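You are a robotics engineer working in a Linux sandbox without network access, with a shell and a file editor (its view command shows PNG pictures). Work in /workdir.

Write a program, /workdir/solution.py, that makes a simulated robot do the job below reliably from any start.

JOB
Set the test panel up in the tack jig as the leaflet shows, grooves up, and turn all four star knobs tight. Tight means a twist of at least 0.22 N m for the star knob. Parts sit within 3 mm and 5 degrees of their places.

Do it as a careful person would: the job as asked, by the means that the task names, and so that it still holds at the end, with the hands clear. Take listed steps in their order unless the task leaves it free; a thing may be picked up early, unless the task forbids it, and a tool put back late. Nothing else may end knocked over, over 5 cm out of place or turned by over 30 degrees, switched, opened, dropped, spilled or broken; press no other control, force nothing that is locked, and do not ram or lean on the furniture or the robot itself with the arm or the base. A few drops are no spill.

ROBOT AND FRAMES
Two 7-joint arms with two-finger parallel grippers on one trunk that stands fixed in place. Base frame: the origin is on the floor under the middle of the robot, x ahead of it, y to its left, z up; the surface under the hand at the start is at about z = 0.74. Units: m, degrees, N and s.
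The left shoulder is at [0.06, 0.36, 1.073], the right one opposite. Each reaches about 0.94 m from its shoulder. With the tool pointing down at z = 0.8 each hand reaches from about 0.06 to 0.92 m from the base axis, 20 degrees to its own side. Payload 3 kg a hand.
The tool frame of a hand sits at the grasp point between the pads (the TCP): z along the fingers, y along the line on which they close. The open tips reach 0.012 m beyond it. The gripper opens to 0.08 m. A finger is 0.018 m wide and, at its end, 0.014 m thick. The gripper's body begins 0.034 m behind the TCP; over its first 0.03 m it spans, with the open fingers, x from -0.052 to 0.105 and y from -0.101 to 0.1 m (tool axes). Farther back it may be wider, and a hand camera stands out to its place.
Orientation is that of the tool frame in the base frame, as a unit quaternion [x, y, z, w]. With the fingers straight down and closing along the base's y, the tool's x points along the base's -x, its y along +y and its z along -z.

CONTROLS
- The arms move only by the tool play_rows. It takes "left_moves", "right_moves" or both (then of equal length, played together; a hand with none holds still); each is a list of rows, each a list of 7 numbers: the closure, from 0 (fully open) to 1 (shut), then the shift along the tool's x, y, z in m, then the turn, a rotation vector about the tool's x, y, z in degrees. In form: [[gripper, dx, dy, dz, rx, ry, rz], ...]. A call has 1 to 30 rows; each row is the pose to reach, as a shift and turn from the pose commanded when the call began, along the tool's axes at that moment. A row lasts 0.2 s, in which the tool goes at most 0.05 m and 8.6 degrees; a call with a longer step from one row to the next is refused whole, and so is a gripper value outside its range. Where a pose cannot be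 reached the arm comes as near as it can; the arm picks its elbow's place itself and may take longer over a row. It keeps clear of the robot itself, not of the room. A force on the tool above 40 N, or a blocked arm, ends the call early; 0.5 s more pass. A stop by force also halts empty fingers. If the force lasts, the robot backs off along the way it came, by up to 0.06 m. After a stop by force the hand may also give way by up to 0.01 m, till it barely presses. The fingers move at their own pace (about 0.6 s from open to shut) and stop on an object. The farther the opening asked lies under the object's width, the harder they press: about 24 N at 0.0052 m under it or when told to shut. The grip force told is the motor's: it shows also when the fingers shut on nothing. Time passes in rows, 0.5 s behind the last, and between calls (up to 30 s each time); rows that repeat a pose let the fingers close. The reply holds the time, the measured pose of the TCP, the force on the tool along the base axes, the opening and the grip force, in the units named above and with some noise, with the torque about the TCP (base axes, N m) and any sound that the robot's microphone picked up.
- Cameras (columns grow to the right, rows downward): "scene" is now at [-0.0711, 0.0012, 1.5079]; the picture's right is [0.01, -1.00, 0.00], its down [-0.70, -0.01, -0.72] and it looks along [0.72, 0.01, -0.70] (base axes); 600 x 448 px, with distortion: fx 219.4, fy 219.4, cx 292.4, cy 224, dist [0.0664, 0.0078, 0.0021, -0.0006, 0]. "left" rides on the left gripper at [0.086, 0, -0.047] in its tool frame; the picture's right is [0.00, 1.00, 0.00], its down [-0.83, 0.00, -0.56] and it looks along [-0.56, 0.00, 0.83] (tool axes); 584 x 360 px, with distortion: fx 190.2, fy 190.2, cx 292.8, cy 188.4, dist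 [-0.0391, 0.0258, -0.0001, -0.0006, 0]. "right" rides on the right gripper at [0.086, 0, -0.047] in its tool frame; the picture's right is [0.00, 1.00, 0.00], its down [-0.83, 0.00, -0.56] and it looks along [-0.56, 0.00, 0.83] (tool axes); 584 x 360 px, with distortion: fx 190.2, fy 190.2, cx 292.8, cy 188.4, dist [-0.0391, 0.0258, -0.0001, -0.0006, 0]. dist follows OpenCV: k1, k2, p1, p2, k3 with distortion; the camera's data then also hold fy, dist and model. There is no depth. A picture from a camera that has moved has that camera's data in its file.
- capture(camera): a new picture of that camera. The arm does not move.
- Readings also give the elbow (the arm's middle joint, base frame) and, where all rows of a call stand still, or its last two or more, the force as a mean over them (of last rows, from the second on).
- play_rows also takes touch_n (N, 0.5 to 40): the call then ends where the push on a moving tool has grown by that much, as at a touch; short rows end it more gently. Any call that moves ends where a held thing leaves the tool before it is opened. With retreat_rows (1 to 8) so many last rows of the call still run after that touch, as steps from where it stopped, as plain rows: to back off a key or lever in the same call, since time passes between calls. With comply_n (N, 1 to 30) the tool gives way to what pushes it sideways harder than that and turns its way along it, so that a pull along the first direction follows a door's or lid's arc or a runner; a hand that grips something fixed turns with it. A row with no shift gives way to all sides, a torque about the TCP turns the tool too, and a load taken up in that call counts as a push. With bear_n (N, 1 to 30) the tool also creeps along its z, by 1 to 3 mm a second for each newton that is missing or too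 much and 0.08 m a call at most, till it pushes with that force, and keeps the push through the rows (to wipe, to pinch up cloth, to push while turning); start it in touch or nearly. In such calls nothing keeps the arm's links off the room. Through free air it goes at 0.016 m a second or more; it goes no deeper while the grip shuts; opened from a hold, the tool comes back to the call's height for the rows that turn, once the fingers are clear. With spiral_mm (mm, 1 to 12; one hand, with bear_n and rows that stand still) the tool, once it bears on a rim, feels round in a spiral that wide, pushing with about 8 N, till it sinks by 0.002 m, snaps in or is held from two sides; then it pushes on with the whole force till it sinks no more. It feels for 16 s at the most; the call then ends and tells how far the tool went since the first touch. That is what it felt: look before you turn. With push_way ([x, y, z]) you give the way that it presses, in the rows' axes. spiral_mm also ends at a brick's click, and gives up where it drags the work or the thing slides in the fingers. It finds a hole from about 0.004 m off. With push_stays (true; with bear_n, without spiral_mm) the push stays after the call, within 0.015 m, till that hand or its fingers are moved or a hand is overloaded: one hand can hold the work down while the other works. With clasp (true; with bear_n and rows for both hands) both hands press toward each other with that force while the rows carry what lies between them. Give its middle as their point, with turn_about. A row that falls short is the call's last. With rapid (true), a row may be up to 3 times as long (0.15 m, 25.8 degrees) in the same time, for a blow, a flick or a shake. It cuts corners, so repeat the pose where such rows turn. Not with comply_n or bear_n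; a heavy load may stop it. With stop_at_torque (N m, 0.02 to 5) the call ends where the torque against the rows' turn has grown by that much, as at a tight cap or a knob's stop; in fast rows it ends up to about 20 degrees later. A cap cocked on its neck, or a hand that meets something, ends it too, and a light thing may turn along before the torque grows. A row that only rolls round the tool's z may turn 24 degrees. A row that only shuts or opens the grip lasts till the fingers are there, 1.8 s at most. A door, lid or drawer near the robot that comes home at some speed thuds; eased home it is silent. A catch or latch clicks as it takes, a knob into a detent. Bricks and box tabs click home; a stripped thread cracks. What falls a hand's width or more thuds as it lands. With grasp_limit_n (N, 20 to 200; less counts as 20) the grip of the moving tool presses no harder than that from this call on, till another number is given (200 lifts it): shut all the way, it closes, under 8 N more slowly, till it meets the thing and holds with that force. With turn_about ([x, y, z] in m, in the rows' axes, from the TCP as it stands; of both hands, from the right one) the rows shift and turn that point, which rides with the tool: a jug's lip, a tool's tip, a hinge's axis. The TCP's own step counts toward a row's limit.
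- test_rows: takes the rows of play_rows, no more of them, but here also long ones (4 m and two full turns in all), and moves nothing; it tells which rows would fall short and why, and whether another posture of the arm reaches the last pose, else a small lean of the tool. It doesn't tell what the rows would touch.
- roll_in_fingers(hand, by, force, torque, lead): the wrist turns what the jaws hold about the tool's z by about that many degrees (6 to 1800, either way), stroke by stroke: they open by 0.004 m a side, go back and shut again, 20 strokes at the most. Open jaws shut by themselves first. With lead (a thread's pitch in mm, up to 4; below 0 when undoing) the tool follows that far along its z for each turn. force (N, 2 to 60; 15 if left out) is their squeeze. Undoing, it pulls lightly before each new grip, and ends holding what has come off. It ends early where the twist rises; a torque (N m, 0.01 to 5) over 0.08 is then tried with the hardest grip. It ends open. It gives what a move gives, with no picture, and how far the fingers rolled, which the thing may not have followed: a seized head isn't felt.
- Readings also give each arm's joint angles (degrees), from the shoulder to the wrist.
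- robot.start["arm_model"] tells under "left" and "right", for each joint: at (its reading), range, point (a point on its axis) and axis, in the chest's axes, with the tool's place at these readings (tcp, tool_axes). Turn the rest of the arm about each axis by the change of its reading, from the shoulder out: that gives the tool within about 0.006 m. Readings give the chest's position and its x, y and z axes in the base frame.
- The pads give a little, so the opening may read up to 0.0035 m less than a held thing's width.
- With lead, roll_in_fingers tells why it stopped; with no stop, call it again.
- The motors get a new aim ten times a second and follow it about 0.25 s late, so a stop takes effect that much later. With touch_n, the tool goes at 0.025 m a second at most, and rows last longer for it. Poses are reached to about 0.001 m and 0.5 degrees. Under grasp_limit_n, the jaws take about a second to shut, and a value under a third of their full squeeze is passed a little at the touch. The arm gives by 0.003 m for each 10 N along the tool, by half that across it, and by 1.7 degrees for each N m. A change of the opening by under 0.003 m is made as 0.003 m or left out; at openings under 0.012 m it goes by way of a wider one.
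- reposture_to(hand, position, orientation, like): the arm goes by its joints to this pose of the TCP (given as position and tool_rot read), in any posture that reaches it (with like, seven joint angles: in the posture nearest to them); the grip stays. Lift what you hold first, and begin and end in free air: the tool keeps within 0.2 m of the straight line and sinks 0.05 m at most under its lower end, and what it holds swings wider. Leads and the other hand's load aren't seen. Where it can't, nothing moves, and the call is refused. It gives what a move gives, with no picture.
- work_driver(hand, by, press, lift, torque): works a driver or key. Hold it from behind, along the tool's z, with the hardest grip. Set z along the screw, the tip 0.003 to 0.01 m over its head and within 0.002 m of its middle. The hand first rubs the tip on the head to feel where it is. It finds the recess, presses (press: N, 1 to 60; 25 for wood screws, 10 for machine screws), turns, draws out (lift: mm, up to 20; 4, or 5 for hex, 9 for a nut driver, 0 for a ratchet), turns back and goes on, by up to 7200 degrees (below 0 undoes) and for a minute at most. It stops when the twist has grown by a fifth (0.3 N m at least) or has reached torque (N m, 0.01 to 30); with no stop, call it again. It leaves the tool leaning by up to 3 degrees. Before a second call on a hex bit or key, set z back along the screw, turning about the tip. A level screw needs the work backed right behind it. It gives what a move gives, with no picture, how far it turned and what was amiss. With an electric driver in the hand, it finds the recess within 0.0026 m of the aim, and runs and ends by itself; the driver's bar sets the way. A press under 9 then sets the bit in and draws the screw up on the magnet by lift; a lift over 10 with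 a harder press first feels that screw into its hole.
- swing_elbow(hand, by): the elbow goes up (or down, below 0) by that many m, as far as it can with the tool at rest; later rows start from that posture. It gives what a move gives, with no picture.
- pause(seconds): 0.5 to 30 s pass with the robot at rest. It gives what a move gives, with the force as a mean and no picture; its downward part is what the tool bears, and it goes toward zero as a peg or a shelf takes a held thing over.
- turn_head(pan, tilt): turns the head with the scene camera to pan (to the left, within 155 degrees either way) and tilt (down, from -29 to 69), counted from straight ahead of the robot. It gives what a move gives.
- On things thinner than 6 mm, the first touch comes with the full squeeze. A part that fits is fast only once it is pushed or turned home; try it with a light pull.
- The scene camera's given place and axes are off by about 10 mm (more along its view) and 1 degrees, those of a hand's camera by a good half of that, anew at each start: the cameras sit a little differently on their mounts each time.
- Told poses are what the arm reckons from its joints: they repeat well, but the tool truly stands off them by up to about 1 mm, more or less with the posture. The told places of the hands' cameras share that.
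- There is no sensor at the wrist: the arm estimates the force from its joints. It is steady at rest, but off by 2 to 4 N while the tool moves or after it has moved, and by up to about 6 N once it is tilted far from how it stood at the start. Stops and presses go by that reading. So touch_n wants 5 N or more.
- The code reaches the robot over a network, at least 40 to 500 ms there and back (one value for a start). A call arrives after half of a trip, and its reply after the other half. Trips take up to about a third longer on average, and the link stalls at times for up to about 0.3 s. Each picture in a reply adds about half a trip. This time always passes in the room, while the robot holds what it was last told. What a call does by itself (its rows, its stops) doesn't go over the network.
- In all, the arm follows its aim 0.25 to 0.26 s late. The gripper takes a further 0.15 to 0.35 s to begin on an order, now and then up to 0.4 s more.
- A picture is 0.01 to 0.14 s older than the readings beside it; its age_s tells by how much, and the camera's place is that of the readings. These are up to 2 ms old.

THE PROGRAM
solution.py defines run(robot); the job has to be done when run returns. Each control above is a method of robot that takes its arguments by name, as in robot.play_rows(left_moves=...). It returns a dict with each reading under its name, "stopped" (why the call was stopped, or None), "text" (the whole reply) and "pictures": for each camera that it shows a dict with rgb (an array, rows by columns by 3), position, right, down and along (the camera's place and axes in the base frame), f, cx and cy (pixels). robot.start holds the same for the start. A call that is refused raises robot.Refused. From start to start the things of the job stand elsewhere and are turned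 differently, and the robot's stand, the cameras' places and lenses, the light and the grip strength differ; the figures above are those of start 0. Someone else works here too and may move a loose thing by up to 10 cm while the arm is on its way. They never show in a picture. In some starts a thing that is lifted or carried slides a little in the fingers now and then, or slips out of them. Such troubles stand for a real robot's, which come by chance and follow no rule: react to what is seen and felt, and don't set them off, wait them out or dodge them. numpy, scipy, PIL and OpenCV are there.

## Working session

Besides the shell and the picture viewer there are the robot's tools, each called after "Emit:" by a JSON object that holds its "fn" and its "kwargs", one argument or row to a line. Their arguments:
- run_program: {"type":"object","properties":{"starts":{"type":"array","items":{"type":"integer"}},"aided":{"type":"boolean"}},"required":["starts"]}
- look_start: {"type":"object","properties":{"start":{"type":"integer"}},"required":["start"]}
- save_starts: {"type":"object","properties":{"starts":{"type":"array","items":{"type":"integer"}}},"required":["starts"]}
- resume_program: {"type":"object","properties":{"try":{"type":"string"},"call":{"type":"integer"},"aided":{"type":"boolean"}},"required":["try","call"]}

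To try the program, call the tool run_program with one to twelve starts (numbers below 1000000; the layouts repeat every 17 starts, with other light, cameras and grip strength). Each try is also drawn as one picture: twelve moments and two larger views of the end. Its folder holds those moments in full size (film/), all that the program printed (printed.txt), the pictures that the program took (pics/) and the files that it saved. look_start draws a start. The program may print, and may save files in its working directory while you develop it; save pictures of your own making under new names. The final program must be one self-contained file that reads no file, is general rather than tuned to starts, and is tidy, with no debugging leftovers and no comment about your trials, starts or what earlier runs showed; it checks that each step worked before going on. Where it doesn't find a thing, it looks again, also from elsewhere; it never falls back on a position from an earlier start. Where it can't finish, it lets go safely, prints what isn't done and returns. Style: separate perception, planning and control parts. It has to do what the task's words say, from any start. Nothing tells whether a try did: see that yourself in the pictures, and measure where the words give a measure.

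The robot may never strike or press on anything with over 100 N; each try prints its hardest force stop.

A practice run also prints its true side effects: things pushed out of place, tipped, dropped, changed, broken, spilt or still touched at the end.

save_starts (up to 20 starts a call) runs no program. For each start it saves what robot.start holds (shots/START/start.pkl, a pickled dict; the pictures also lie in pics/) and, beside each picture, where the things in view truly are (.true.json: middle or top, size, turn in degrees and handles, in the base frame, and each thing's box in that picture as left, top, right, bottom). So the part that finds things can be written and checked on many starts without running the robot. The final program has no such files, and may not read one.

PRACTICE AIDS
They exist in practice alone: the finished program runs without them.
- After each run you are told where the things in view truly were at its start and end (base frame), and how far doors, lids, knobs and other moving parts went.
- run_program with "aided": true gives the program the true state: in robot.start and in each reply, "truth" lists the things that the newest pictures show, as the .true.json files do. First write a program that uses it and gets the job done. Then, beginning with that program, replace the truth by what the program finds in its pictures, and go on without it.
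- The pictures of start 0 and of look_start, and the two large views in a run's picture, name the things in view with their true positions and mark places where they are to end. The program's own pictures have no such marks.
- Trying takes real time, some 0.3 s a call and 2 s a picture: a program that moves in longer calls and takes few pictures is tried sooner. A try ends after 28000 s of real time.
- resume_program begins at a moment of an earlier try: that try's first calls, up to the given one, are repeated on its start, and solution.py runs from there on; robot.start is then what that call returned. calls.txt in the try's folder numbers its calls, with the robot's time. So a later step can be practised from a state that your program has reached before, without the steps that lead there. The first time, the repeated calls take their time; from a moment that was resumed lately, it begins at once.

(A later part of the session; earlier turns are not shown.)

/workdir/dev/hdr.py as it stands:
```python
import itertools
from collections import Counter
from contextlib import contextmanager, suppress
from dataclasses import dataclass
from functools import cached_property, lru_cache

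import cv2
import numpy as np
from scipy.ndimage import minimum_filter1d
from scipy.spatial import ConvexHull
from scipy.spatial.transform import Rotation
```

```bash
cd /workdir/dev; cat src/54_bench.py src/60_arm.py
```

```text
# ======================================================================
# Planning: what is where, and what to do next
# ======================================================================

HOVER = 0.085
THREAD_TRAVEL = 0.0075
TAKING_GAPS = (0.008, 0.005, 0.003)


@dataclass(eq=False)
class Transfer:
    """A part is taken up and left in a slot or, with no slot, on the table."""
    side: str
    thing: Thing
    grip: Grip
    take: Stand
    leave: Stand
    slot: Slot = None

    @property
    def cost(self):
        return self.grip.cost + self.take.cost + self.leave.cost


@dataclass(eq=False)
class Drag:
    """A part is slid over the table under the finger tips, by these shifts from where it lies."""
    side: str
    thing: Thing
    press: Grip
    shifts: list


def alike(kind, pose):
    """The (pose, cost) options that all look like the part at this pose."""
    return [(pose @ symmetry, 0.0) for symmetry in kind.symmetries]


@contextmanager
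def supposing(thing, pose):
    """For planning ahead: the thing is at this pose for the time being."""
    before, thing.pose = thing.pose, pose
    try:
        yield
    finally:
        thing.pose = before


class Bench:
    """What is known of the table: the jig, the loose things, the parts in their slots and those that are missing."""

    def __init__(self, reaches, jig, outline):
        self.reaches, self.outline = reaches, outline
        self.jig = Thing(JIG, jig)
        self.table_z = jig.p[2] - PLATE_THICKNESS
        self.slots = leaflet()
        self.loose, self.missing, self.fitted = [], [], {}
        self.detours = jig([(x, y, 0) for x, y in itertools.product((-0.15, -0.1, 0, 0.1), (-0.16, -0.05, 0, 0.05, 0.16))
                            if x == -0.15 or abs(y) > 0.1])

    def things(self, without=None):
        return [thing for thing in (self.jig, *self.loose, *self.fitted.values()) if thing is not without]

    def bodies(self, without=None):
        return [thing.body for thing in self.things(without)]

    def obstacles(self, without=None):
        return Obstacles(self.things(without), self.table_z)

    def open_slots(self):
        return [slot for slot in self.slots if slot not in self.fitted]

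    def forget(self, thing):
        self.loose = [other for other in self.loose if other is not thing]
        self.missing = [other for other in self.missing if other is not thing]
        self.fitted = {slot: other for slot, other in self.fitted.items() if other is not thing}

    def doubt(self, thing):
        """Book a thing as missing; its pose then only tells where to look first."""
        self.forget(thing)
        self.missing.append(thing)

    def enter(self, thing):
        """Book a thing that has been found: in an open slot if it sits there, else as loose."""
        for slot in self.open_slots():
            place = self.jig.pose @ slot.place
            rise = np.clip(thing.pose.p[2] - place.p[2], 0, THREAD_TRAVEL) * (slot.kind is KNOB)
            place = Pose(place.p + UP * rise, thing.pose.R if slot.kind is KNOB and thing.is_upright else place.R)
            if slot.kind is thing.kind and thing.distance_to(place) < 0.0035:
                self.fitted[slot] = Thing(slot.kind, place)
                return
        self.loose.append(thing)

    def is_astray(self, thing):
        """Whether a loose part has fallen over, or lies on the jig or on something else."""
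        on_jig = (np.abs(self.jig.pose.inv()(thing.pose(thing.kind.model.cloud))[:, :2]) < JIG.half - 0.003).all(1).any()
        return thing.kind is not RACK and (on_jig or not thing.is_upright or thing.pose.p[2] > self.table_z + 0.007)

    def inset(self, point):
        """How far inside the table's edge a point lies."""
        return cv2.pointPolygonTest(self.outline, (float(point[0]), float(point[1])), True)

    def nearest_side(self, point):
        return min(self.reaches, key=lambda side: np.linalg.norm(self.reaches[side].shoulder - point))

    def area(self, centre, radius):
        """Spots round the centre, 4 mm apart, that are on the table and not far beyond the arms' reach."""
        spots = centre[:2] + np.stack(np.meshgrid(*[np.arange(-radius, radius, 0.004)] * 2), -1).reshape(-1, 2)
        distances = np.min([np.linalg.norm(spots - reach.shoulder[:2], axis=1) for reach in self.reaches.values()], axis=0)
        spots = spots[(np.linalg.norm(spots - centre[:2], axis=1) < radius) & (distances < 0.92)]
        return spots[np.array([self.inset(spot) > 0 for spot in spots], bool)]

    def search_places(self):
        """Places from which, taken together, all of the table within reach can be seen closely."""
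        return [self.jig.pose((x, y, 0)) for x in (-0.13, 0.07) for y in (-0.48, -0.25, 0, 0.23, 0.44)]

    def viewpoints(self, side, point):
        """Tool poses from which the hand's camera sees a place from several sides, clear of the leaflet behind the jig."""
        reach, obstacles = self.reaches[side], self.obstacles()
        point = point - self.jig.pose.R[:, 0] * max(self.jig.pose.inv()(point)[0] - 0.085, 0)
        height = max(self.table_z + 0.135, obstacles.near(point, 0.06)[:, 2].max(initial=0) + 0.06)
        poses = [reach.drawn_in(hand_pose((*point[:2], height), reach.bearing(point) + reach.sign * yaw, lean), 0.02)
                 for yaw, lean in ((70, 0), (0, 10), (-90, 0), (-180, -20))]
        return [pose for pose in poses if reach.allows(pose)]

    def slot_options(self, slot):
        """The (pose, cost) at which a part may be let go in its slot; a pin may slide the last of the way alone."""
        place = self.jig.pose @ slot.place
        if slot.kind is PIN:
            return [((place @ Pose.flat(0, 0, 0, half + extra)).raised(up), 300 * up + abs(extra) / 20)
                    for half in (0, 180) for extra in (0, -4, 4) for up in (0, 0.004, 0.008, 0.011)]
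        return alike(slot.kind, place.raised(THREAD_TRAVEL) if slot.kind is KNOB else place)

    def knob_stand(self, slot):
        """The arm and its stand for turning a knob that is on its stud, as upright as its reach allows."""
        obstacles, options = self.obstacles(self.fitted[slot]), alike(KNOB, self.jig.pose @ slot.place)
        stands = [(grip, side, best_stand(reach, grip, options, obstacles, (0.009,), 0.05))
                  for grip in grips(KNOB) for side, reach in self.reaches.items()]
        return min((row for row in stands if row[2]), key=lambda row: 3 * row[0].cost + row[2].cost, default=(None,) * 3)[1:]

    def has_room(self, kind, pose, obstacles, gap, border=0.012):
        """Whether a part could stand at this pose, with this gap to everything else and this border to the table's edge."""
        if min(self.inset(pose((a * kind.half[0], b * kind.half[1], 0))) for a in SIGNS for b in SIGNS) < border:
            return False
        local = pose.inv()(obstacles.near(pose.p, 0.2))[:, :2]
        return not (np.abs(local) < kind.half + gap).all(1).any()

    def free_spots(self, thing, sides, count):
        """Free poses on the table that these arms reach well: before the jig for both arms, beside it for one."""
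        obstacles, spots = self.obstacles(thing), []
        wanted = (-0.17, 0) if len(sides) == 2 else (-0.06, self.reaches[sides[0]].sign * 0.27)
        offsets = sorted(itertools.product(np.arange(-0.2, 0.08, 0.015), np.arange(-0.51, 0.52, 0.03)),
                         key=lambda offset: np.linalg.norm(np.subtract(offset, wanted)))
        for gap, offset in itertools.product((0.035, 0.02) if len(sides) == 2 else (0.06, 0.035, 0.02), offsets):
            pose = self.jig.pose @ Pose((*offset, -PLATE_THICKNESS))
            if (all(self.reaches[side].spare(hand_pose(pose.p + UP * 0.02)) > 0.03 for side in sides)
                    and all(np.linalg.norm(pose.p - spot.p) > 0.028 for spot in spots)
                    and self.has_room(thing.kind, pose, obstacles, gap, 0.012 if len(sides) == 2 else gap)):
                spots.append(pose)
                if len(spots) == count:
                    break
        return spots

    def next_move(self, slot):
        """The next move toward filling this slot, or None. Parts that are astray are seen to first."""
        for thing in sorted(filter(self.is_astray, self.loose), key=lambda thing: -thing.centre[2]):
            move = (thing.kind is slot.kind and thing.is_upright and self.fit([thing], slot)) or self.tidy(thing)
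            if move:
                return move
        things = [thing for thing in self.loose if thing.kind is slot.kind and thing.is_upright]
        return (self.fit(things, slot) or self.relay(things, slot) or self.drag(things)
                or next(filter(None, map(self.tidy, things)), None))

    def fit(self, things, slot):
        return self.transfer(things, self.slot_options(slot), slot)

    def transfer(self, things, options, slot=None):
        """The cheapest way to move one of these upright things to one of the (pose, cost) options, or None."""
        best = None
        for thing in things:
            obstacles = self.obstacles(thing)
            for grip, (side, reach) in itertools.product(sorted(grips(thing.kind), key=lambda grip: grip.cost), self.reaches.items()):
                if best and grip.cost >= best.cost:
                    break
                take = best_stand(reach, grip, alike(thing.kind, thing.pose), obstacles, TAKING_GAPS, HOVER)
                leave = take and best_stand(reach, grip, options, obstacles, (0.0025,) if slot else (0.005, 0.0025), 0.06)
                if leave and (best is None or grip.cost + take.cost + leave.cost < best.cost):
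                    best = Transfer(side, thing, grip, take, leave, slot)
        return best

    def relay(self, things, slot):
        """A move by one arm to a place from which the other arm can take the part on to its slot."""
        for thing in sorted(things, key=lambda thing: np.linalg.norm(thing.pose.p - self.jig.pose.p)):
            for spot in self.free_spots(thing, tuple(self.reaches), 14):
                first = self.transfer([thing], alike(thing.kind, spot))
                with supposing(thing, first.leave.part if first else spot):
                    if first and self.fit([thing], slot):
                        return first
        return None

    def lay_by(self, plan):
        """Stands at which the part of a transfer that has failed can be put down again."""
        options = [option for spot in self.free_spots(plan.thing, (plan.side,), 4) for option in alike(plan.thing.kind, spot)]
        aside = plan.slot and best_stand(self.reaches[plan.side], plan.grip, options, self.obstacles(plan.thing), (0.005,), 0.06)
        return [aside, plan.take] if aside else [plan.take]

    def tidy(self, thing, tilt_below=181):
        """A move that sets a part down on a free spot: upright, or else in a way that lets the next move right it further."""
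        poses = [thing.pose @ symmetry for symmetry in thing.kind.symmetries]
        takes = {grip: options for grip in pinches(thing.kind) if (options := slants(grip, poses, self.table_z))}
        for rest in sorted((rest for rest in thing.kind.rests if rest.tilt < tilt_below), key=lambda rest: rest.tilt):
            for move in itertools.islice(self.turnings(thing, takes, rest), 8):
                up = move.leave.part.R @ max((rest.R[2] @ s.R for s in thing.kind.symmetries), key=lambda v: v @ move.leave.part.R[2])
                with supposing(thing, move.leave.part.turned(np.cross(up, UP), np.degrees(np.arccos(min(up[2], 1))))):
                    thing.pose = thing.pose.raised(self.table_z - thing.pose(thing.kind.model.corners)[:, 2].min())
                    if rest.tilt < 3 or thing.kind.is_long or self.tidy(thing, rest.tilt - 5):
                        return move
        return None

    def turnings(self, thing, takes, rest):
        """Moves, the best first, that leave a part in this rest at one free spot and yaw after another."""
        kind, obstacles, given = thing.kind, self.obstacles(thing), []
        spots = {side: self.free_spots(thing, (side,), 6) for side in self.reaches}
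        ways = [(grip.cost + options[0][1] + leaves[0][1] + extra, grip, leaves[0][0], leaves[0][1] + extra)
                for poses, extra in releases(kind, rest) for grip, options in takes.items() if (leaves := slants(grip, poses, 0))]
        ways.sort(key=lambda way: way[0])

        @lru_cache(maxsize=None)
        def take_with(grip, side):
            stand = best_stand(self.reaches[side], grip, takes[grip], obstacles, TAKING_GAPS, HOVER)
            return stand if stand and self.comes_down_clear(thing, grip, stand) else None

        while True:
            best = None
            for (least, grip, lying, cost), side in itertools.product(ways[:400], self.reaches):
                if best and least + 0.5 >= best.cost:
                    break
                if take_with(grip, side):
                    options = [(spot @ Pose.flat(0, 0, 0, yaw) @ lying, cost + 0.1 * rank)
                               for rank, spot in enumerate(spots[side]) for yaw in resting_yaws(kind, lying)]
                    options = [(pose, cost) for pose, cost in options if not any(
                        np.linalg.norm(pose.p - other.p) < 0.04 and pose.R[:, 2] @ other.R[:, 2] > 0.7 for other in given)]
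                    leave = best_stand(self.reaches[side], grip, options, obstacles, (0.006,), 0.06)
                    if leave and (best is None or grip.cost + take_with(grip, side).cost + leave.cost < best.cost):
                        best = Transfer(side, thing, grip, take_with(grip, side), leave)
            if best is None:
                return
            given.append(best.leave.part)
            yield best

    def comes_down_clear(self, thing, grip, stand):
        """Whether the open hand can sink to this stand past all overhangs, and shut with only its pads on the part."""
        if Obstacles([thing], self.table_z).clearance(stand.tool, grip.width + 0.005) < 0.0005:
            return False
        everything = self.obstacles()
        return all(everything.clearance(stand.tool.raised(rise), stand.opening) > 0.001 for rise in (0, 0.006, 0.012, 0.02, 0.03))

    def drag(self, things):
        """A short slide over the table, lengthwise and then across, after which a long part is easy to grip."""
        slides = sorted(itertools.product(np.arange(-0.18, 0.181, 0.012), np.arange(-0.12, 0.121, 0.03)),
                        key=lambda v: abs(v[0]) + 1.5 * abs(v[1]))
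        for limit, thing in itertools.product((0.3, 1.0, 2.5), [t for t in things if t.kind.is_long and not self.is_astray(t)]):
            obstacles, side = self.obstacles(thing), self.nearest_side(thing.pose.p)
            reach, grip = self.reaches[side], min(grips(thing.kind), key=lambda grip: grip.cost)

            def is_easy(shift):
                stand = best_stand(reach, grip, alike(thing.kind, thing.pose.shifted(shift)), obstacles, TAKING_GAPS[:1], HOVER)
                return stand and stand.cost < limit

            def bears(press, shift):
                stand = best_stand(reach, press, [(thing.pose.shifted(shift), 0.0)], obstacles, (0.0,), 0.05)
                return stand and stand.cost < 2.5

            usable = [press for press in presses(thing.kind) if bears(press, np.zeros(3))]
            for across, along in slides if usable and not is_easy(np.zeros(3)) else ():
                shifts = [thing.pose.R @ (0, along, 0), thing.pose.R @ (across, along, 0)]
                way = [*np.linspace(shifts[1], shifts[0], 12), *np.linspace(shifts[0], np.zeros(3), 5)]
                if is_easy(shifts[1]) and all(self.has_room(thing.kind, thing.pose.shifted(v), obstacles,
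                                                            min(0.006, np.linalg.norm(v) / 3 - 0.002)) for v in way):
                    press = next((press for press in usable if all(bears(press, v) for v in way)), None)
                    if press:
                        return Drag(side, thing, press, shifts)
        return None
# ======================================================================
# Control: the arms
# ======================================================================

NOMINAL_TABLE_Z = 0.74


class Setback(Exception):
    """A step didn't work out and has to be planned anew."""


class Arm:
    """Plays tool paths, given as poses in the base frame, and keeps the latest readings."""

    def __init__(self, robot, side):
        self.robot, self.side, self.reach = robot, side, Reach(robot.start, side)
        self.camera = None
        self.load, self.held = None, None
        self.read(robot.start)
        self.aim = self.pose
        self.closure = 1 - min(self.opening / MAX_OPENING, 1.0)
        self.easy_posture = robot.start[side + "_joint angles"]

    def read(self, reply):
        """Take in a reply. `load` is the part in the hand, and `held` is its pose in the tool's frame."""
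        self.pose = reading_pose(reply, self.side)
        self.force = np.array(reply[self.side + "_force"], float)
        self.torque = np.array(reply[self.side + "_torque"], float)
        self.opening = float(reply[self.side + "_opening"])
        self.stopped = reply.get("stopped") or ""
        if self.load:
            self.load.pose = self.pose @ self.held
            if self.opening < 0.006 or "left the tool" in self.stopped:
                name, self.load, self.aim = self.load.kind.name, None, self.pose
                raise Setback(f"the {name} slipped out of the fingers")

    def call(self, control, **arguments):
        try:
            reply = getattr(self.robot, control)(**arguments)
        except self.robot.Refused as refusal:
            raise Setback(f"the {self.side} arm refused a move: {refusal}") from None
        self.read(reply)
        return reply

    def first_look(self, table_z):
        """A picture at rest, which also tells where the camera is said to sit and what the table top looks like."""
        picture = self.robot.capture(camera=self.side)["pictures"][self.side]
        self.camera = HandCamera(self.pose.inv() @ camera_pose(picture))
        view = View(picture, self.camera, self.opening)
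        spots = np.stack(np.meshgrid(np.arange(0.58, 0.92, 0.01), np.arange(-0.5, 0.5, 0.01), [table_z]), -1).reshape(-1, 3)
        self.camera.table_tone = np.median(view.sample(view.project(spots[view.shows(spots)]), view.tone), axis=0)
        return view

    def look(self):
        picture = self.robot.capture(camera=self.side)["pictures"][self.side]
        return View(picture, self.camera, self.opening)

    def play(self, poses, free=True, **options):
        """Go through the poses, one to a row; tells whether all rows ran. Not free, the tool may be touching something."""
        poses = list(poses)
        while poses:
            count = 1
            while count < min(len(poses), 30) and self.aim.angle_to(poses[count]) < 150:
                count += 1
            steps = [self.aim.inv() @ pose for pose in poses[:count]]
            rows = [[self.closure, *step.p.tolist(), *Rotation.from_matrix(step.R).as_rotvec(degrees=True).tolist()]
                    for step in steps]
            self.call("play_rows", **{self.side + "_moves": rows}, **options)
            self.aim, poses = poses[count - 1], poses[count:]
            astray = np.linalg.norm(self.aim.p - self.pose.p) > (0.005 if free and not poses else 0.012)
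            if self.stopped or astray or self.aim.angle_to(self.pose) > 4:
                self.aim = self.pose
                return False
            if free:
                self.aim = self.aim.toward(self.pose, 0.3)
        return True

    def move(self, *goals, step=0.04, rest=1, **options):
        """Go to each goal in turn along straight lines, and rest at the last."""
        poses, start = [], self.aim
        for goal in goals:
            poses += self.reach.between(start, goal, step)
            start = goal
        return self.play(poses + [start] * rest, **options)

    def rise(self, by, rest=0):
        self.move(self.reach.drawn_in(self.aim.raised(by), self.reach.LEAST_SPARE - 0.002), step=0.02, rest=rest)

    def lower(self, tool, force=7, beyond=0.004):
        """Go down to the tool pose, or a little beyond, till something is touched; gives how far above it that was."""
        self.move(tool.raised(-beyond), step=0.003, rest=0, touch_n=force, free=False)
        return self.pose.p[2] - tool.p[2]

    def press(self, poses, force, **options):
        """Go through the poses while bearing down with this force."""
        self.play(poses, free=False, bear_n=force, push_way=(-UP @ self.aim.R).tolist(), **options)
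        self.aim = self.pose

    def intend_opening(self, opening):
        """Have the fingers go to this opening during the next move."""
        self.closure = float(np.clip(1 - opening / MAX_OPENING, 0, 1))

    def set_opening(self, opening):
        self.intend_opening(opening)
        self.play([self.aim] * 2)

    def let_go(self, opening):
        self.load, self.aim = None, self.pose
        self.set_opening(opening)
        self.rise(0.06, rest=2)

    def roll(self, degrees, **options):
        """Turn what is between the fingers stroke by stroke; gives the degrees rolled, and ends with the fingers open."""
        reply = self.call("roll_in_fingers", hand=self.side, by=min(degrees, 1800), force=15, **options)
        self.aim = self.pose
        self.intend_opening(self.opening)
        return abs(reply.get("fingers rolled") or 0.0)

    def unwind(self, pose):
        """Go to a pose in free air by the joints, into a posture like the one at the start."""
        self.call("reposture_to", hand=self.side, position=pose.p.tolist(),
                  orientation=Rotation.from_matrix(pose.R).as_quat().tolist(), like=list(self.easy_posture))
        self.aim = self.pose


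class Crew:
    """The two arms over the bench: one works while the other waits aside."""

    def __init__(self, robot):
        self.arms = {side: Arm(robot, side) for side in ("left", "right")}
        self.busy = set(self.arms)
        self.bench = None

    def use(self, side):
        """The arm on this side, with the other one out of its way."""
        for other in self.busy - {side}:
            self.park(self.arms[other])
        self.busy.add(side)
        return self.arms[side]

    def park(self, arm):
        arm.intend_opening(MAX_OPENING)
        goal = hand_pose((0.42, arm.reach.sign * 0.56, NOMINAL_TABLE_Z + 0.24))
        try:
            self.travel(arm, goal)
        except Setback:
            arm.rise(NOMINAL_TABLE_Z + 0.3 - arm.pose.p[2])
            arm.unwind(goal.raised(0.06))
        self.busy.discard(arm.side)

    def travel(self, arm, goal):
        """Up, over whatever lies in the way, and down to the goal. A load is carried low and gently."""
        for extra in (0.0, 0.02):
            way = []
            if self.bench:
                body = gripper_model(round(arm.opening, 2)).cloud[::3]
                if arm.load:
                    body = np.vstack([body, arm.held(arm.load.kind.model.cloud[::2])])
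                margin = extra + (0.012 if arm.load else 0.055 if self.bench.missing else 0.02)
                way = self.bench.obstacles(arm.load).route(arm.reach, arm.aim, goal, body, margin, self.bench.detours if arm.load else ())
            if arm.move(*way, goal, step=0.025 if arm.load else 0.04, rest=2):
                return
            note('  SHORT', arm.stopped, M(goal.p - arm.pose.p), round(goal.angle_to(arm.pose)))
        arm.reach.failed.append(goal)
        raise Setback(f"the {arm.side} arm didn't get where it was to go")

    def picture_from(self, arm, pose):
        self.travel(arm, pose)
        return arm.look()

    def pictures_from(self, arm, poses):
        """Pictures from those of the poses that the arm gets to."""
        views = []
        for pose in poses:
            with suppress(Setback):
                views.append(self.picture_from(arm, pose))
        return views
```

```bash
cd /workdir/dev; cat src/65_scout.py; cat x_dev.py build.py
```

```text
# ======================================================================
# Control: looking for things
# ======================================================================

PARTS = {BACKING: 2, TAB: 4, MIDDLE: 1, SILL: 2, PIN: 4, CLAMP: 2, KNOB: 4, RACK: 1}


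class Scout:
    """Moves the hands' cameras about and keeps the bench up to date with what they show."""

    def __init__(self, crew):
        self.crew = crew
        self.bench = None
        self.jig_for = {}

    def get_bearings(self):
        """Find the jig, fit each hand's camera to it, and find the parts. `jig_for` is the jig as each arm reckons it."""
        views, rough = [], None
        for x, y, height, lean in ((0.62, 0.27, 0.28, -15), (0.70, 0.20, 0.24, -5), (0.60, 0.36, 0.32, -20)):
            for arm in self.crew.arms.values():
                arm.move(hand_pose((x, arm.reach.sign * y, NOMINAL_TABLE_Z + height), 0, lean), rest=2)
                views.append(arm.look() if arm.camera else arm.first_look(NOMINAL_TABLE_Z))
            rough = find_jig(views, NOMINAL_TABLE_Z)
            if rough:
                break
        else:
            raise Setback("the jig wasn't found")
        for side in self.crew.arms:
            arm = self.crew.use(side)
            self.jig_for[side] = self.measure_jig(arm, rough)
            stands = ((0.78, 0.36, -90, -5), (0.80, 0.30, 0, 0), (0.64, 0.30, 0, -15))
            views += self.crew.pictures_from(arm, [hand_pose((x, arm.reach.sign * y, rough.p[2] + 0.17), arm.reach.sign * yaw, lean)
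                                                   for x, y, yaw, lean in stands])
        jig = self.jig_for["left"].toward(self.jig_for["right"], 0.5)
        top = TopView(views, (0.45, -0.62), (1.05, 0.62))
        reaches = {side: arm.reach for side, arm in self.crew.arms.items()}
        bench = self.bench = self.crew.bench = Bench(reaches, jig, top.table_outline(jig.p[2] - PLATE_THICKNESS))
        bench.loose = find_parts(top, bench.table_z, PARTS, [bench.jig])
        for kind, count in PARTS.items():
            found = [thing for thing in bench.loose if thing.kind is kind]
            bench.missing += [Thing(kind, found[0].pose if found else jig) for _ in range(count - len(found))]

    def measure_jig(self, arm, rough):
        """Pictures of the jig from several sides, and from more if those don't agree."""
        s, views = arm.reach.sign, []
        for stands in ((((-0.03, 0, 0.13), 0, 0), ((-0.07, 0, 0.125), 0, 20), ((-0.02, s * 0.03, 0.135), -90, 0), ((-0.04, s * 0.05, 0.14), -180, 0)),
                       (((-0.04, 0, 0.16), -135, 0), ((-0.04, s * 0.02, 0.16), -45, 5), ((-0.03, s * 0.03, 0.15), 45, 0))):
            views += self.crew.pictures_from(arm, [hand_pose(rough.p + offset, s * yaw, lean) for offset, yaw, lean in stands])
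            arm.camera.error = np.zeros(6)
            jig = calibrate(views, rough) if len(views) > 2 else None
            if jig:
                return jig
        raise Setback(f"the {arm.side} camera's pictures of the jig don't agree")

    def look_round(self, point, side=None):
        """Pictures of a place from several sides, beginning at the side that the hand is nearest to."""
        arm = self.crew.use(side or self.bench.nearest_side(point))
        arm.intend_opening(MAX_OPENING)
        poses = self.bench.viewpoints(arm.side, point)
        if poses and arm.reach.turning(arm.aim, poses[0]) > arm.reach.turning(arm.aim, poses[-1]):
            poses.reverse()
        return self.crew.pictures_from(arm, poses)

    def sight(self, arm, thing, tool):
        """Look at a loose part from just above before it is touched; it is a setback if it or a neighbour has moved."""
        bench, view = self.bench, self.crew.picture_from(arm, tool)
        gone = [other for other in bench.loose if not other.sure and is_gone(other, view, bench.bodies(other))]
        if thing.is_upright:
            seen = refit(thing.kind, thing.pose, [view], bench.bodies(thing))
            note(' sight', round(seen.score, 2), D(thing.pose.inv() @ seen.pose), truth_near(thing.kind, seen.pose))
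            pose = Pose(seen.pose.p, thing.pose.R) if thing.kind is PIN else seen.pose
            if seen.score > 0.3 and thing.distance_to(pose) < 0.005:
                thing.pose, gone = pose, [other for other in gone if other is not thing]
            elif not thing.sure:
                gone.append(thing)
        for other in gone:
            bench.doubt(other)
        if gone:
            raise Setback(f"the {gone[-1].kind.name} isn't where it was")

    def sits_right(self, slot, views):
        """Whether these pictures, all from one hand, show the slot's part in its place."""
        thing = self.bench.fitted[slot]
        side = next(side for side, arm in self.crew.arms.items() if arm.camera is views[0].camera)
        expected = self.jig_for[side] @ self.bench.jig.pose.inv() @ thing.pose
        others = self.bench.bodies(thing)
        seen = best_fit((KNOB,), expected, views, others) if slot.kind is KNOB else fit_upright(slot.kind, expected, views, others, False)
        off = expected.inv() @ seen.pose
        note(' sits', slot, len(views), round(seen.score, 2), D(off), truth_near(slot.kind, Pose.flat(.755, .05, .76) @ slot.place))
        return seen.score > 0.4 and np.linalg.norm(off.p) < 0.0027 and (slot.kind in (PIN, KNOB) or abs(off.yaw) < 5)

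    def confirm(self, arm, slot):
        """See that a part that has just been let go sits in its slot."""
        if not self.sits_right(slot, [arm.look()]):
            views = self.look_round(self.bench.jig.pose(slot.place.p), arm.side)
            if not (views and self.sits_right(slot, views)):
                raise Setback(f"{slot} doesn't sit right")

    def review(self, views):
        """Bring all that these pictures show well up to date; what isn't where it was is booked as missing."""
        bench = self.bench
        for slot, thing in list(bench.fitted.items()):
            if not thing.sure and is_in_sight(thing, views, bench.bodies(thing)) and not self.sits_right(slot, views):
                bench.doubt(thing)
        for thing in list(bench.loose):
            others = bench.bodies(thing)
            if sum(is_gone(thing, view, others) for view in views) >= 2:
                bench.doubt(thing)
            elif thing.is_upright and not thing.sure and is_in_sight(thing, views, others):
                seen = refit(thing.kind, thing.pose, views, others)
                note('  review', thing.kind.name, round(seen.score, 2), D(thing.pose.inv() @ seen.pose))
                if seen.score > 0.3:
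                    thing.pose = seen.pose
                else:
                    bench.doubt(thing)

    def search(self):
        """Look for the missing things where they last were, then all over the table; those not found are given up."""
        bench, visited = self.bench, []
        while bench.missing:
            places = [thing.centre for thing in bench.missing]
            places += sorted(bench.search_places(), key=lambda place: np.linalg.norm(place - places[0]))
            place = next((place for place in places if all(np.linalg.norm((place - other)[:2]) > 0.05 for other in visited)), None)
            if place is None:
                print("Not found:", ", ".join(thing.kind.name for thing in bench.missing))
                bench.missing = []
                return
            visited.append(place)
            views = self.look_round(place)
            self.review(views) if views else None
            for lost in sorted(bench.missing, key=lambda thing: -thing.kind.model.radius) if views else ():
                found = self.pick_out(lost, views, place)
                if found:
                    bench.forget(lost)
                    bench.enter(found)

    def pick_out(self, lost, views, place):
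        """The missing thing if it lies about this place, checked from close by; else None."""
        bench = self.bench
        hints = [bench.jig.pose @ slot.place for slot in bench.open_slots() if slot.kind is lost.kind]
        hints = [pose for pose in (lost.pose, *hints) if np.linalg.norm(pose.p - place) < 0.2]
        area = bench.area(place, 0.2)
        if not len(area):
            return None
        found = identify(lost.kind, views, bench.things(), bench.table_z, area, hints)
        note(' search', lost.kind.name, M(place), 'at', M(found.centre), round(found.pose.tilt), round(found.score, 2), truth_near(found.kind, found.pose))
        if found.score > 0.05 and (found.score < 0.2 or np.linalg.norm((found.centre - place)[:2]) > 0.05):
            views, area, first = self.look_round(found.centre), bench.area(found.centre, 0.04), found
            if not (views and len(area)):
                return None
            self.review(views)
            found = identify(lost.kind, views, bench.things(), bench.table_z, area, [first.pose, *hints])
            found.score += 0.04 * (found.distance_to(first.pose) < 0.004)
            note('  closer', M(found.centre), round(found.pose.tilt), round(found.score, 2), truth_near(found.kind, found.pose))
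        found.sure = True
        return found if found.score > 0.14 else None
# ---- development harness
import pickle,time,traceback,os
KINDS={k.name:k for k in (BACKING,TAB,MIDDLE,SILL,PIN,CLAMP,KNOB,RACK,JIG)}
LOG=[]; VIEWS=[]; LINES=[]; CALLS=[0]; TRUTH=[None]
def plain(x):
    if isinstance(x,Pose): return ('Pose',x.p.copy(),x.R.copy())
    if isinstance(x,Kind): return ('Kind',x.name)
    if isinstance(x,Model): return ('Model',[k.name for k in KINDS.values() if k.model is x][0])
    if isinstance(x,Thing): return ('Thing',x.kind.name,plain(x.pose),x.score,x.sure)
    if isinstance(x,View): return ('View',x.number)
    if isinstance(x,(list,tuple)): return [plain(y) for y in x]
    if isinstance(x,dict): return {(k.name if hasattr(k,'name') else k):plain(v) for k,v in x.items()}
    if isinstance(x,(int,float,str,np.ndarray,np.generic,type(None))): return x
    return None
def rich(x):
    if isinstance(x,tuple):
        if x[0]=='Pose': return Pose(x[1],x[2])
        if x[0]=='Kind': return KINDS[x[1]]
        if x[0]=='Thing': return Thing(KINDS[x[1]],rich(x[2]),*x[3:])
    if isinstance(x,list): return [rich(y) for y in x]
    if isinstance(x,dict): return {k:rich(v) for k,v in x.items()}
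    return x
def note(*a):
    LINES.append(f'[{CALLS[0]}] '+' '.join(str(x) for x in a)); open('notes.txt','a').write(LINES[-1]+'\n')
def M(v): return np.round(np.asarray(v)*1000,1).tolist()
def D(pose): return f"{M(pose.p)} {np.round(Rotation.from_matrix(pose.R).as_rotvec(degrees=True),1).tolist()}"
_init=View.__init__
def _view_init(self,picture,camera=None,opening=0.08):
    _init(self,picture,camera,opening); self.number=len(VIEWS); VIEWS.append((dict(picture),camera,opening,CALLS[0]))
View.__init__=_view_init
DEPTH=[0]
def traced(f):
    def g(*a,**k):
        args=plain(a); DEPTH[0]+=1
        try: r=f(*a,**k)
        finally: DEPTH[0]-=1
        if not DEPTH[0]: LOG.append((f.__name__,CALLS[0],args,plain(k),plain(r),TRUTH[0]))
        return r
    return g
for _n in ('fit_upright','find_held','fit_jig','find_parts','calibrate','refit','identify','end_shows','best_fit'):
    if _n in globals(): globals()[_n]=traced(globals()[_n])
class Spy:
    def __init__(s,r): s.r=r; s.start=r.start; s.Refused=r.Refused
    def __getattr__(s,n):
        def call(**k):
            CALLS[0]+=1; rep=getattr(s.r,n)(**k)
            if rep.get('truth'): TRUTH[0]=rep['truth']
            if n=='test_rows': open('trace.txt','a').write(f'[{CALLS[0]}] test {rep.get("text")}\n')
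            elif n!='capture':
                sd='left' if 'left_moves' in k or k.get('hand')=='left' else 'right'
                o={a:b for a,b in k.items() if 'moves' not in a}
                snd=[l for l in rep.get('text','').split('\n') if 'ound' in l or 'heard' in l]
                open('trace.txt','a').write(f"[{CALLS[0]}] t={rep['time_s']} {n} {sd} n={len(k.get(sd+'_moves',[]))} {o} p={M(rep[sd+'_position'])} F={rep[sd+'_force']} T={rep[sd+'_torque']} open={rep[sd+'_opening']} grip={rep[sd+'_grip_force']} j={[round(x) for x in rep[sd+'_joint angles']]} stop={rep.get('stopped')} {snd}\n")
            if 'time_s' in rep: CLOCK[0]=rep['time_s']
            return rep
        return call
def truth_near(kind,pose):
    best=None
    for t in TRUTH[0] or []:
        if t['name']==kind.name:
            d=np.array(t['centre'])-pose(kind.middle)
            if best is None or np.linalg.norm(d)<np.linalg.norm(best[0]): best=(d,t)
    return f"true {M(best[0])} yaw {wrap(best[1]['yaw']+90-pose.yaw,min(kind.period,180)):.1f} tilt {best[1]['tilt']}" if best else ''
def snapshot(J):
    B=J.scout.bench; C=J.crew
    d=plain(dict(cams={s:(a.camera.told,a.camera.error,a.camera.table_tone) for s,a in C.arms.items()},jig_for=J.scout.jig_for,jig=B.jig.pose,loose=B.loose,missing=B.missing,
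        fitted=[(B.slots.index(s),t) for s,t in B.fitted.items()],busy=list(C.busy),outline=B.outline,easy={s:list(a.easy_posture) for s,a in C.arms.items()},failed={s:a.reach.failed for s,a in C.arms.items()}))
    d['start']={k:C.arms['left'].robot.start[k] for k in('chest position','arm_model')}
    SNAPS[CALLS[0]]=d; pickle.dump(SNAPS,open('snaps.pkl','wb'))
SNAPS={}; CLOCK=[0]
def restore(robot,path,call):
    d=pickle.load(open(path,'rb'))[call]; CALLS[0]=call
    robot.start={**d.pop('start'),**robot.start}
    d=rich(d); J=Job(robot); C=J.crew
    for s,a in C.arms.items():
        a.camera=HandCamera(d['cams'][s][0]); a.camera.error,a.camera.table_tone=d['cams'][s][1:]; a.easy_posture=d['easy'][s]; a.reach.failed=d['failed'][s]
    J.scout.jig_for=d['jig_for']; C.busy=set(d['busy']); B=C.bench=J.scout.bench=Bench({s:a.reach for s,a in C.arms.items()},d['jig'],d['outline']); B.loose=d['loose']; B.missing=d['missing']
    for i,t in d['fitted']: B.fitted[B.slots[i]]=t
    return J
def lean_of(T): return round(np.degrees(np.arcsin(T.R[2,0])))
def describe(J,slot,m):
    snapshot(J); t=f't={CLOCK[0]:.0f}'
    if m is None: return f'NO MOVE {slot} {t}'
    if isinstance(m,Drag): return f'DRAG {m.thing.kind.name} {M(m.thing.pose.p)} {M(m.shifts[-1])} lean {lean_of(m.press.tool)} {t}'
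    if m.slot: return f'FIT {slot} {m.side} {m.cost:.1f} {M(m.grip.tool.p)} lean {lean_of(m.grip.tool)} {t}'
    return f'MOVE {m.thing.kind.name} {m.side} {m.cost:.1f} {M(m.thing.centre)} tilt {m.take.part.tilt:.0f}>{m.leave.part.tilt:.0f} lean {lean_of(m.take.tool)}>{lean_of(m.leave.tool)} w {M(m.grip.width)} to {M(m.leave.part.p)} {t}'
def dump():
    cams={id(c):(plain(c.told),c.error,c.table_tone) for p,c,o,n in VIEWS if c}
    pickle.dump((LOG,[(p,cams.get(id(c)),o,n) for p,c,o,n in VIEWS]),open('log.pkl','wb'))
def harness(body):
    def run(robot):
        try: body(Spy(robot))
        except Exception: note(traceback.format_exc()); print(traceback.format_exc().strip().split("\n")[-1])
        dump()
    return run

_run=run
run=harness(_run)
import sys,glob,os
here=os.path.dirname(os.path.abspath(__file__))
parts=[open(here+'/doc.py').read().rstrip()+'\n\n' if os.path.exists(here+'/doc.py') else '',open(here+'/hdr.py').read().rstrip()]
s=parts[0]+parts[1]
for f in sorted(glob.glob(here+'/src/*.py'))+sys.argv[1:]: s+='\n\n\n'+open(f).read().strip()
open('/workdir/solution.py','w').write(s+'\n')
compile(s,'solution.py','exec')
```

```bash
cd /workdir/dev; cat src/70_work.py
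```

```text
# ======================================================================
# Control: handling the parts
# ======================================================================

PITCH = 0.00125
PROOF_TWIST = 0.5
NUDGES = mm((0, 0, 0), (0, 1.3, 0), (0, -1.3, 0), (1.3, 0, 0), (-1.3, 0, 0), (0, 2.6, 0), (0, -2.6, 0))


class Handler:
    """Carries out planned moves. Each raises a Setback where a check fails, with the hand empty and clear."""

    def __init__(self, crew, scout):
        self.crew, self.scout, self.bench = crew, scout, scout.bench

    def carry_out(self, move):
        arm = self.crew.use(move.side)
        try:
            if isinstance(move, Drag):
                self.drag(arm, move)
            elif move.slot:
                self.fit(arm, move)
            else:
                self.take(arm, move)
                self.set_down(arm, move.leave)
        except Setback:
            self.bench.doubt(move.thing)
            if arm.load:
                self.put_aside(arm, move)
            else:
                arm.rise(0.04)
            raise

    def put_aside(self, arm, move):
        """Get rid of the load safely: on a free spot, else where it was taken, else on what lies under it."""
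        thing = arm.load
        for stand in self.bench.lay_by(move):
            with suppress(Setback):
                self.set_down(arm, stand) if arm.load else None
        with suppress(Setback):
            if arm.load:
                arm.lower(arm.aim.raised(self.bench.table_z - thing.pose(thing.kind.model.corners)[:, 2].min()))
                arm.let_go(move.take.opening)
        arm.rise(0.02)

    def take(self, arm, move):
        """Grip the part, see that it is between the pads as planned, and lift it."""
        thing, bench = move.thing, self.bench
        thing.pose = move.take.part
        arm.intend_opening(move.take.opening)
        self.scout.sight(arm, thing, move.take.tool.raised(HOVER))
        tool = thing.pose @ move.grip.tool
        try:
            arm.move(tool.raised(0.04), rest=0)
            if not arm.move(tool, step=0.01, touch_n=12) and not arm.move(tool, step=0.003, touch_n=12):
                raise Setback(f"the fingers didn't get down beside the {thing.kind.name}")
            arm.set_opening(0.0)
            if not -0.005 < arm.opening - move.grip.width < 0.003:
                raise Setback(f"the grip missed the {thing.kind.name}")
            held, planned = arm.pose.inv() @ thing.pose, move.grip.tool.inv()
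            held = Pose((held.p[0], planned.p[1], held.p[2]), planned.R)
            thing.pose = arm.pose @ held
            if thing.kind.is_long and not thing.sure and not end_shows(thing, arm.look(), bench.bodies(thing)):
                raise Setback(f"the {thing.kind.name} isn't between the pads as it should be")
        except Setback:
            arm.reach.failed.append(tool)
            arm.let_go(move.take.opening)
            raise
        arm.load, arm.held, thing.sure = thing, held, False
        arm.move(arm.aim.raised(0.02), step=0.01, rest=0)

    def look_at_load(self, arm):
        """Take a picture and correct the load's pose in the hand by it."""
        view, before = arm.look(), arm.held
        arm.held = find_held(arm.load.kind, arm.held, view, self.bench.things(arm.load), self.bench.table_z)
        note(' held', D(arm.held @ before.inv()), truth_near(arm.load.kind, view.tool @ arm.held), 'open', arm.opening)
        return view

    def set_down(self, arm, stand):
        """Put the load on the table. Unless it is left upright, it has to be looked for again."""
        thing = arm.load
        self.crew.travel(arm, (stand.part @ arm.held.inv()).raised(0.022 if stand.part.p[2] > self.bench.table_z + 0.001 else 0.012))
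        self.look_at_load(arm)
        tool = stand.part @ arm.held.inv()
        short = arm.lower(tool, beyond=0.008)
        if short > 0.002:
            short = arm.lower(tool, 12)
        if short > 0.005 and thing.kind is PIN:
            arm.press([arm.aim] * 3, 8, spiral_mm=3)
        note('  set down', M(short))
        pose = Pose((*thing.pose.p[:2], stand.part.p[2]), stand.part.R)
        arm.let_go(stand.opening)
        thing.pose = pose
        if short > 0.003 or not thing.is_upright:
            self.bench.doubt(thing)

    def drag(self, arm, move):
        """Slide a long part over the table under the finger tips."""
        thing = move.thing
        arm.intend_opening(move.press.width)
        self.scout.sight(arm, thing, (thing.pose @ move.press.tool).raised(0.05))
        tool = thing.pose @ move.press.tool
        arm.move(tool.raised(0.008), rest=0)
        short = arm.lower(tool, beyond=0.006)
        if short > 0.002:
            short = arm.lower(tool, 12, beyond=0.006)
        if abs(short) > 0.004:
            raise Setback(f"the finger tips didn't meet the top of the {thing.kind.name}")
        way = [arm.aim] * 3
        for shift in move.shifts:
            way += arm.reach.between(way[-1], way[0].shifted(shift), 0.01)
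        arm.press(way + way[-1:], 18)
        thing.pose, thing.sure = thing.pose.shifted((arm.pose.p - tool.p) * (1, 1, 0)), False
        arm.rise(0.05)
        seen = refit(thing.kind, thing.pose, [arm.look()], self.bench.bodies(thing))
        note(' dragged', round(seen.score, 2), D(thing.pose.inv() @ seen.pose))
        if seen.score < 0.3:
            raise Setback(f"the {thing.kind.name} didn't come along")
        thing.pose = seen.pose

    def fit(self, arm, move):
        """Take a part, bring it into its slot, let go and see that it sits there."""
        slot, bench = move.slot, self.bench
        self.take(arm, move)
        self.insert(arm, move)
        if slot.kind is KNOB:
            self.start_thread(arm)
        arm.let_go(move.leave.opening)
        bench.forget(move.thing)
        move.thing.pose = (bench.jig.pose @ slot.place).raised(0.001 * (slot.kind is KNOB))
        bench.fitted[slot] = move.thing
        self.scout.confirm(arm, slot)

    def insert(self, arm, move):
        """Bring the load over its slot, line it up by a picture and let it down."""
        slot, bench, jig = move.slot, self.bench, self.scout.jig_for[arm.side]
        place = bench.jig.pose.inv() @ move.leave.part
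        early = place.p[2] - slot.place.p[2] if slot.kind is PIN else 0.0
        depth = slot.entry - (place.p[2] - slot.place.p[2])
        aside = slot.place.R @ mm(1.5, 0, 0) * (slot.kind is SILL)
        over = (jig @ place.shifted(aside) @ arm.held.inv()).raised(depth + 0.008)
        if slot.kind is PIN:
            over = over.shifted(jig.R @ (np.sign(place.p[0]) * 0.004, 0, 0))
            self.crew.travel(arm, over.raised(0.04))
            arm.move(over, step=0.01, rest=2, touch_n=15)
        else:
            self.crew.travel(arm, over)
        view = self.look_at_load(arm)
        if abs(arm.opening - move.grip.width + 0.001) > 0.0045 or arm.held.angle_to(move.grip.tool.inv()) > 8:
            raise Setback(f"the {slot.kind.name} has shifted in the fingers")
        jig = fit_jig(jig, view, bench.bodies(move.thing)[1:] + [(slot.kind.model, view.tool @ arm.held)])
        tool = jig @ place @ arm.held.inv()
        for nudge in NUDGES:
            spot = tool.shifted(jig.R @ (aside + nudge))
            arm.move(spot.raised(depth + 0.003), step=0.005)
            short = self.seat(arm, spot, slot.kind, early)
            if short < max(0.002 if slot.kind is KNOB else 0.0025, depth / 3):
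                break
            arm.move(arm.pose.raised(max(depth + 0.003 - short, 0.002)), step=0.005, rest=0, free=False)
        else:
            arm.reach.failed.append(tool)
            raise Setback(f"{slot} doesn't go in")
        if slot.kind is SILL:
            spot = spot.shifted(-jig.R @ aside)
            arm.move(arm.aim.raised(0.0015), Pose((*spot.p[:2], arm.aim.p[2] + 0.001), spot.R), step=0.001, free=False)
            arm.lower(spot)
            note('  slide', M(arm.pose.p - tool.p), arm.force)

    def seat(self, arm, tool, kind, early):
        """Let the load down, push if it stops short, and then feel round for the way in; gives how far short it ends."""
        beyond = 0.002 if early > 0.001 or kind is KNOB else 0.004
        short = arm.lower(tool, 7, beyond)
        note('  lower', M(arm.pose.p - tool.p), arm.force)
        if short > 0.002:
            short = arm.lower(tool, 14, beyond)
            note('  firm', M(arm.pose.p - tool.p), arm.force)
        if short > 0.0025 and kind in (BACKING, TAB, PIN, CLAMP) and early < 0.001:
            arm.press([arm.aim] * 3, 8, spiral_mm=3)
            short = arm.pose.p[2] - tool.p[2]
            note('  spiral', M(arm.pose.p - tool.p), arm.force, arm.stopped[28:60])
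        return short

    def start_thread(self, arm):
        """Screw the knob that is held on its stud's tip most of the way down, and try it with a light pull."""
        start, arm.load = arm.pose, None
        for _ in range(3):
            self.spin(arm, 1800)
            arm.set_opening(0.0)
            if arm.opening < 0.025:
                arm.let_go(0.05)
                raise Setback("the star knob came off its stud")
            low = arm.aim
            arm.move(low.raised(0.006), step=0.002, touch_n=10, free=False)
            rise = arm.pose.p[2] - low.p[2]
            note('  pull', M(rise), arm.force, arm.opening)
            arm.lower(low, 10, 0.0) if rise > 0.004 else arm.move(low, step=0.002, free=False)
            if rise < 0.004:
                return
            arm.set_opening(0.046)
            arm.move(Pose(start.p, arm.aim.R))

    def spin(self, arm, degrees):
        """Screw the knob between the fingers down by so many degrees, or till it comes up tight."""
        start, rolled = arm.pose, 0.0
        for _ in range(6):
            rolled += arm.roll(degrees - rolled, torque=0.35, lead=PITCH / MM)
            note('  roll', round(rolled), arm.stopped[:40], M(arm.pose.p - start.p))
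            ended = "torque asked" in arm.stopped or "nothing" in arm.stopped
            arm.move(Pose(start.p - UP * PITCH * rolled / 360, arm.aim.R))
            if ended or degrees - rolled < 20:
                break

    def twist(self, arm, axis):
        """Shut the fingers on the knob, turn it a little further about its stud and give the twist that it bears."""
        idle = arm.torque[2]
        arm.set_opening(0.0)
        for _ in range(16):
            arm.play([arm.aim.turned(UP, -0.8, axis)] * 2, free=False)
            if arm.torque[2] - idle > PROOF_TWIST:
                break
        note('   twist', round(arm.torque[2] - idle, 2), arm.opening)
        return arm.torque[2] - idle

    def tighten(self, slot):
        """Turn a knob that is on its stud till it bears the proof twist; tells whether it did so from the first."""
        bench, knob = self.bench, self.bench.fitted[slot]
        side, stand = bench.knob_stand(slot)
        if stand is None:
            raise Setback(f"no hand gets at {slot}")
        arm, jig = self.crew.use(side), self.scout.jig_for[side]
        tool, axis = jig @ bench.jig.pose.inv() @ stand.tool, jig(slot.place.p)
        for attempt in range(5):
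            arm.intend_opening(stand.opening)
            seen = best_fit((KNOB,), jig @ slot.place, [self.crew.picture_from(arm, tool.raised(0.04))], bench.bodies(knob))
            note('tighten', slot, side, round(seen.score, 2), truth_near(KNOB, seen.pose))
            reached = arm.move(tool.turned(UP, wrap(seen.pose.yaw - stand.part.yaw, 60), axis), step=0.01, rest=2, touch_n=15)
            twist = self.twist(arm, axis) if reached else 0.0
            there, arm.aim = arm.opening > 0.025, arm.pose
            arm.set_opening(stand.opening)
            if reached and there and twist < PROOF_TWIST:
                self.spin(arm, 1080)
            arm.let_go(stand.opening)
            if not there:
                bench.doubt(knob)
                raise Setback(f"{slot} isn't on its stud")
            if twist >= PROOF_TWIST:
                knob.pose = bench.jig.pose @ slot.place
                return attempt == 0
        raise Setback(f"{slot} doesn't come up tight")


# ======================================================================
# Control: the job
# ======================================================================

MOVES_PER_SLOT = 16


class Job:
    """Works through the leaflet, planning each move from what the bench holds at that moment."""

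    def __init__(self, robot):
        self.crew = Crew(robot)
        self.scout = Scout(self.crew)
        self.tight = set()

    def do(self):
        self.scout.get_bearings()
        self.finish()

    def finish(self):
        bench, handler = self.scout.bench, Handler(self.crew, self.scout)
        for _ in range(4):
            self.fill_slots(bench, handler)
            try:
                self.tighten_knobs(bench, handler)
            except Setback as setback:
                print(f"Setback: {setback}")
                note('SETBACK', setback)
                continue
            for end in SIGNS:
                self.scout.review(self.scout.look_round(bench.jig.pose((0, end * 0.07, 0))))
            if not bench.open_slots():
                return

    def fill_slots(self, bench, handler):
        tries = Counter()
        self.scout.search()
        while bench.open_slots():
            slot = bench.open_slots()[0]
            tries[slot] += 1
            if tries[slot] > MOVES_PER_SLOT:
                raise Setback(f"{slot} couldn't be fitted")
            move = bench.next_move(slot)
            note(describe(self, slot, move))
            try:
                handler.carry_out(move) if move else self.look_again(bench, slot, tries)
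            except Setback as setback:
                print(f"Setback: {setback}")
                note('SETBACK', setback)
            self.scout.search()
            self.tight.clear()

    def look_again(self, bench, slot, tries):
        """With no move in sight for a slot, have the parts for it looked for afresh."""
        tries[slot] += MOVES_PER_SLOT // 3
        things = [thing for thing in bench.loose if thing.kind is slot.kind or bench.is_astray(thing)]
        for thing in things:
            bench.doubt(thing)
        if not any(thing.kind is slot.kind for thing in things):
            bench.missing.append(Thing(slot.kind, bench.jig.pose))

    def tighten_knobs(self, bench, handler):
        """Go round the knobs till all are found tight, as turning one may ease its fellow."""
        slots = [slot for slot in bench.slots if slot.kind is KNOB]
        for _ in range(4):
            for slot in slots:
                if slot not in self.tight:
                    if not handler.tighten(slot):
                        self.tight -= {other for other in slots if other.place.p[0] == slot.place.p[0]}
                    self.tight.add(slot)
            slots.reverse()

    def left_undone(self):
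        bench = self.scout.bench
        slots = bench.slots if bench else leaflet()
        return ([f"{slot} isn't fitted" for slot in slots if not bench or slot not in bench.fitted]
                + [f"{slot} isn't tight" for slot in slots if slot.kind is KNOB and slot not in self.tight])


def run(robot):
    job = Job(robot)
    try:
        job.do()
    except Setback as setback:
        print(f"Giving up: {setback}")
    for side in sorted(job.crew.busy):
        with suppress(Setback):
            job.crew.park(job.crew.arms[side])
    undone = job.left_undone()
    print("Not done: " + "; ".join(undone) if undone else "The panel is set up and all four knobs are tight.")
```

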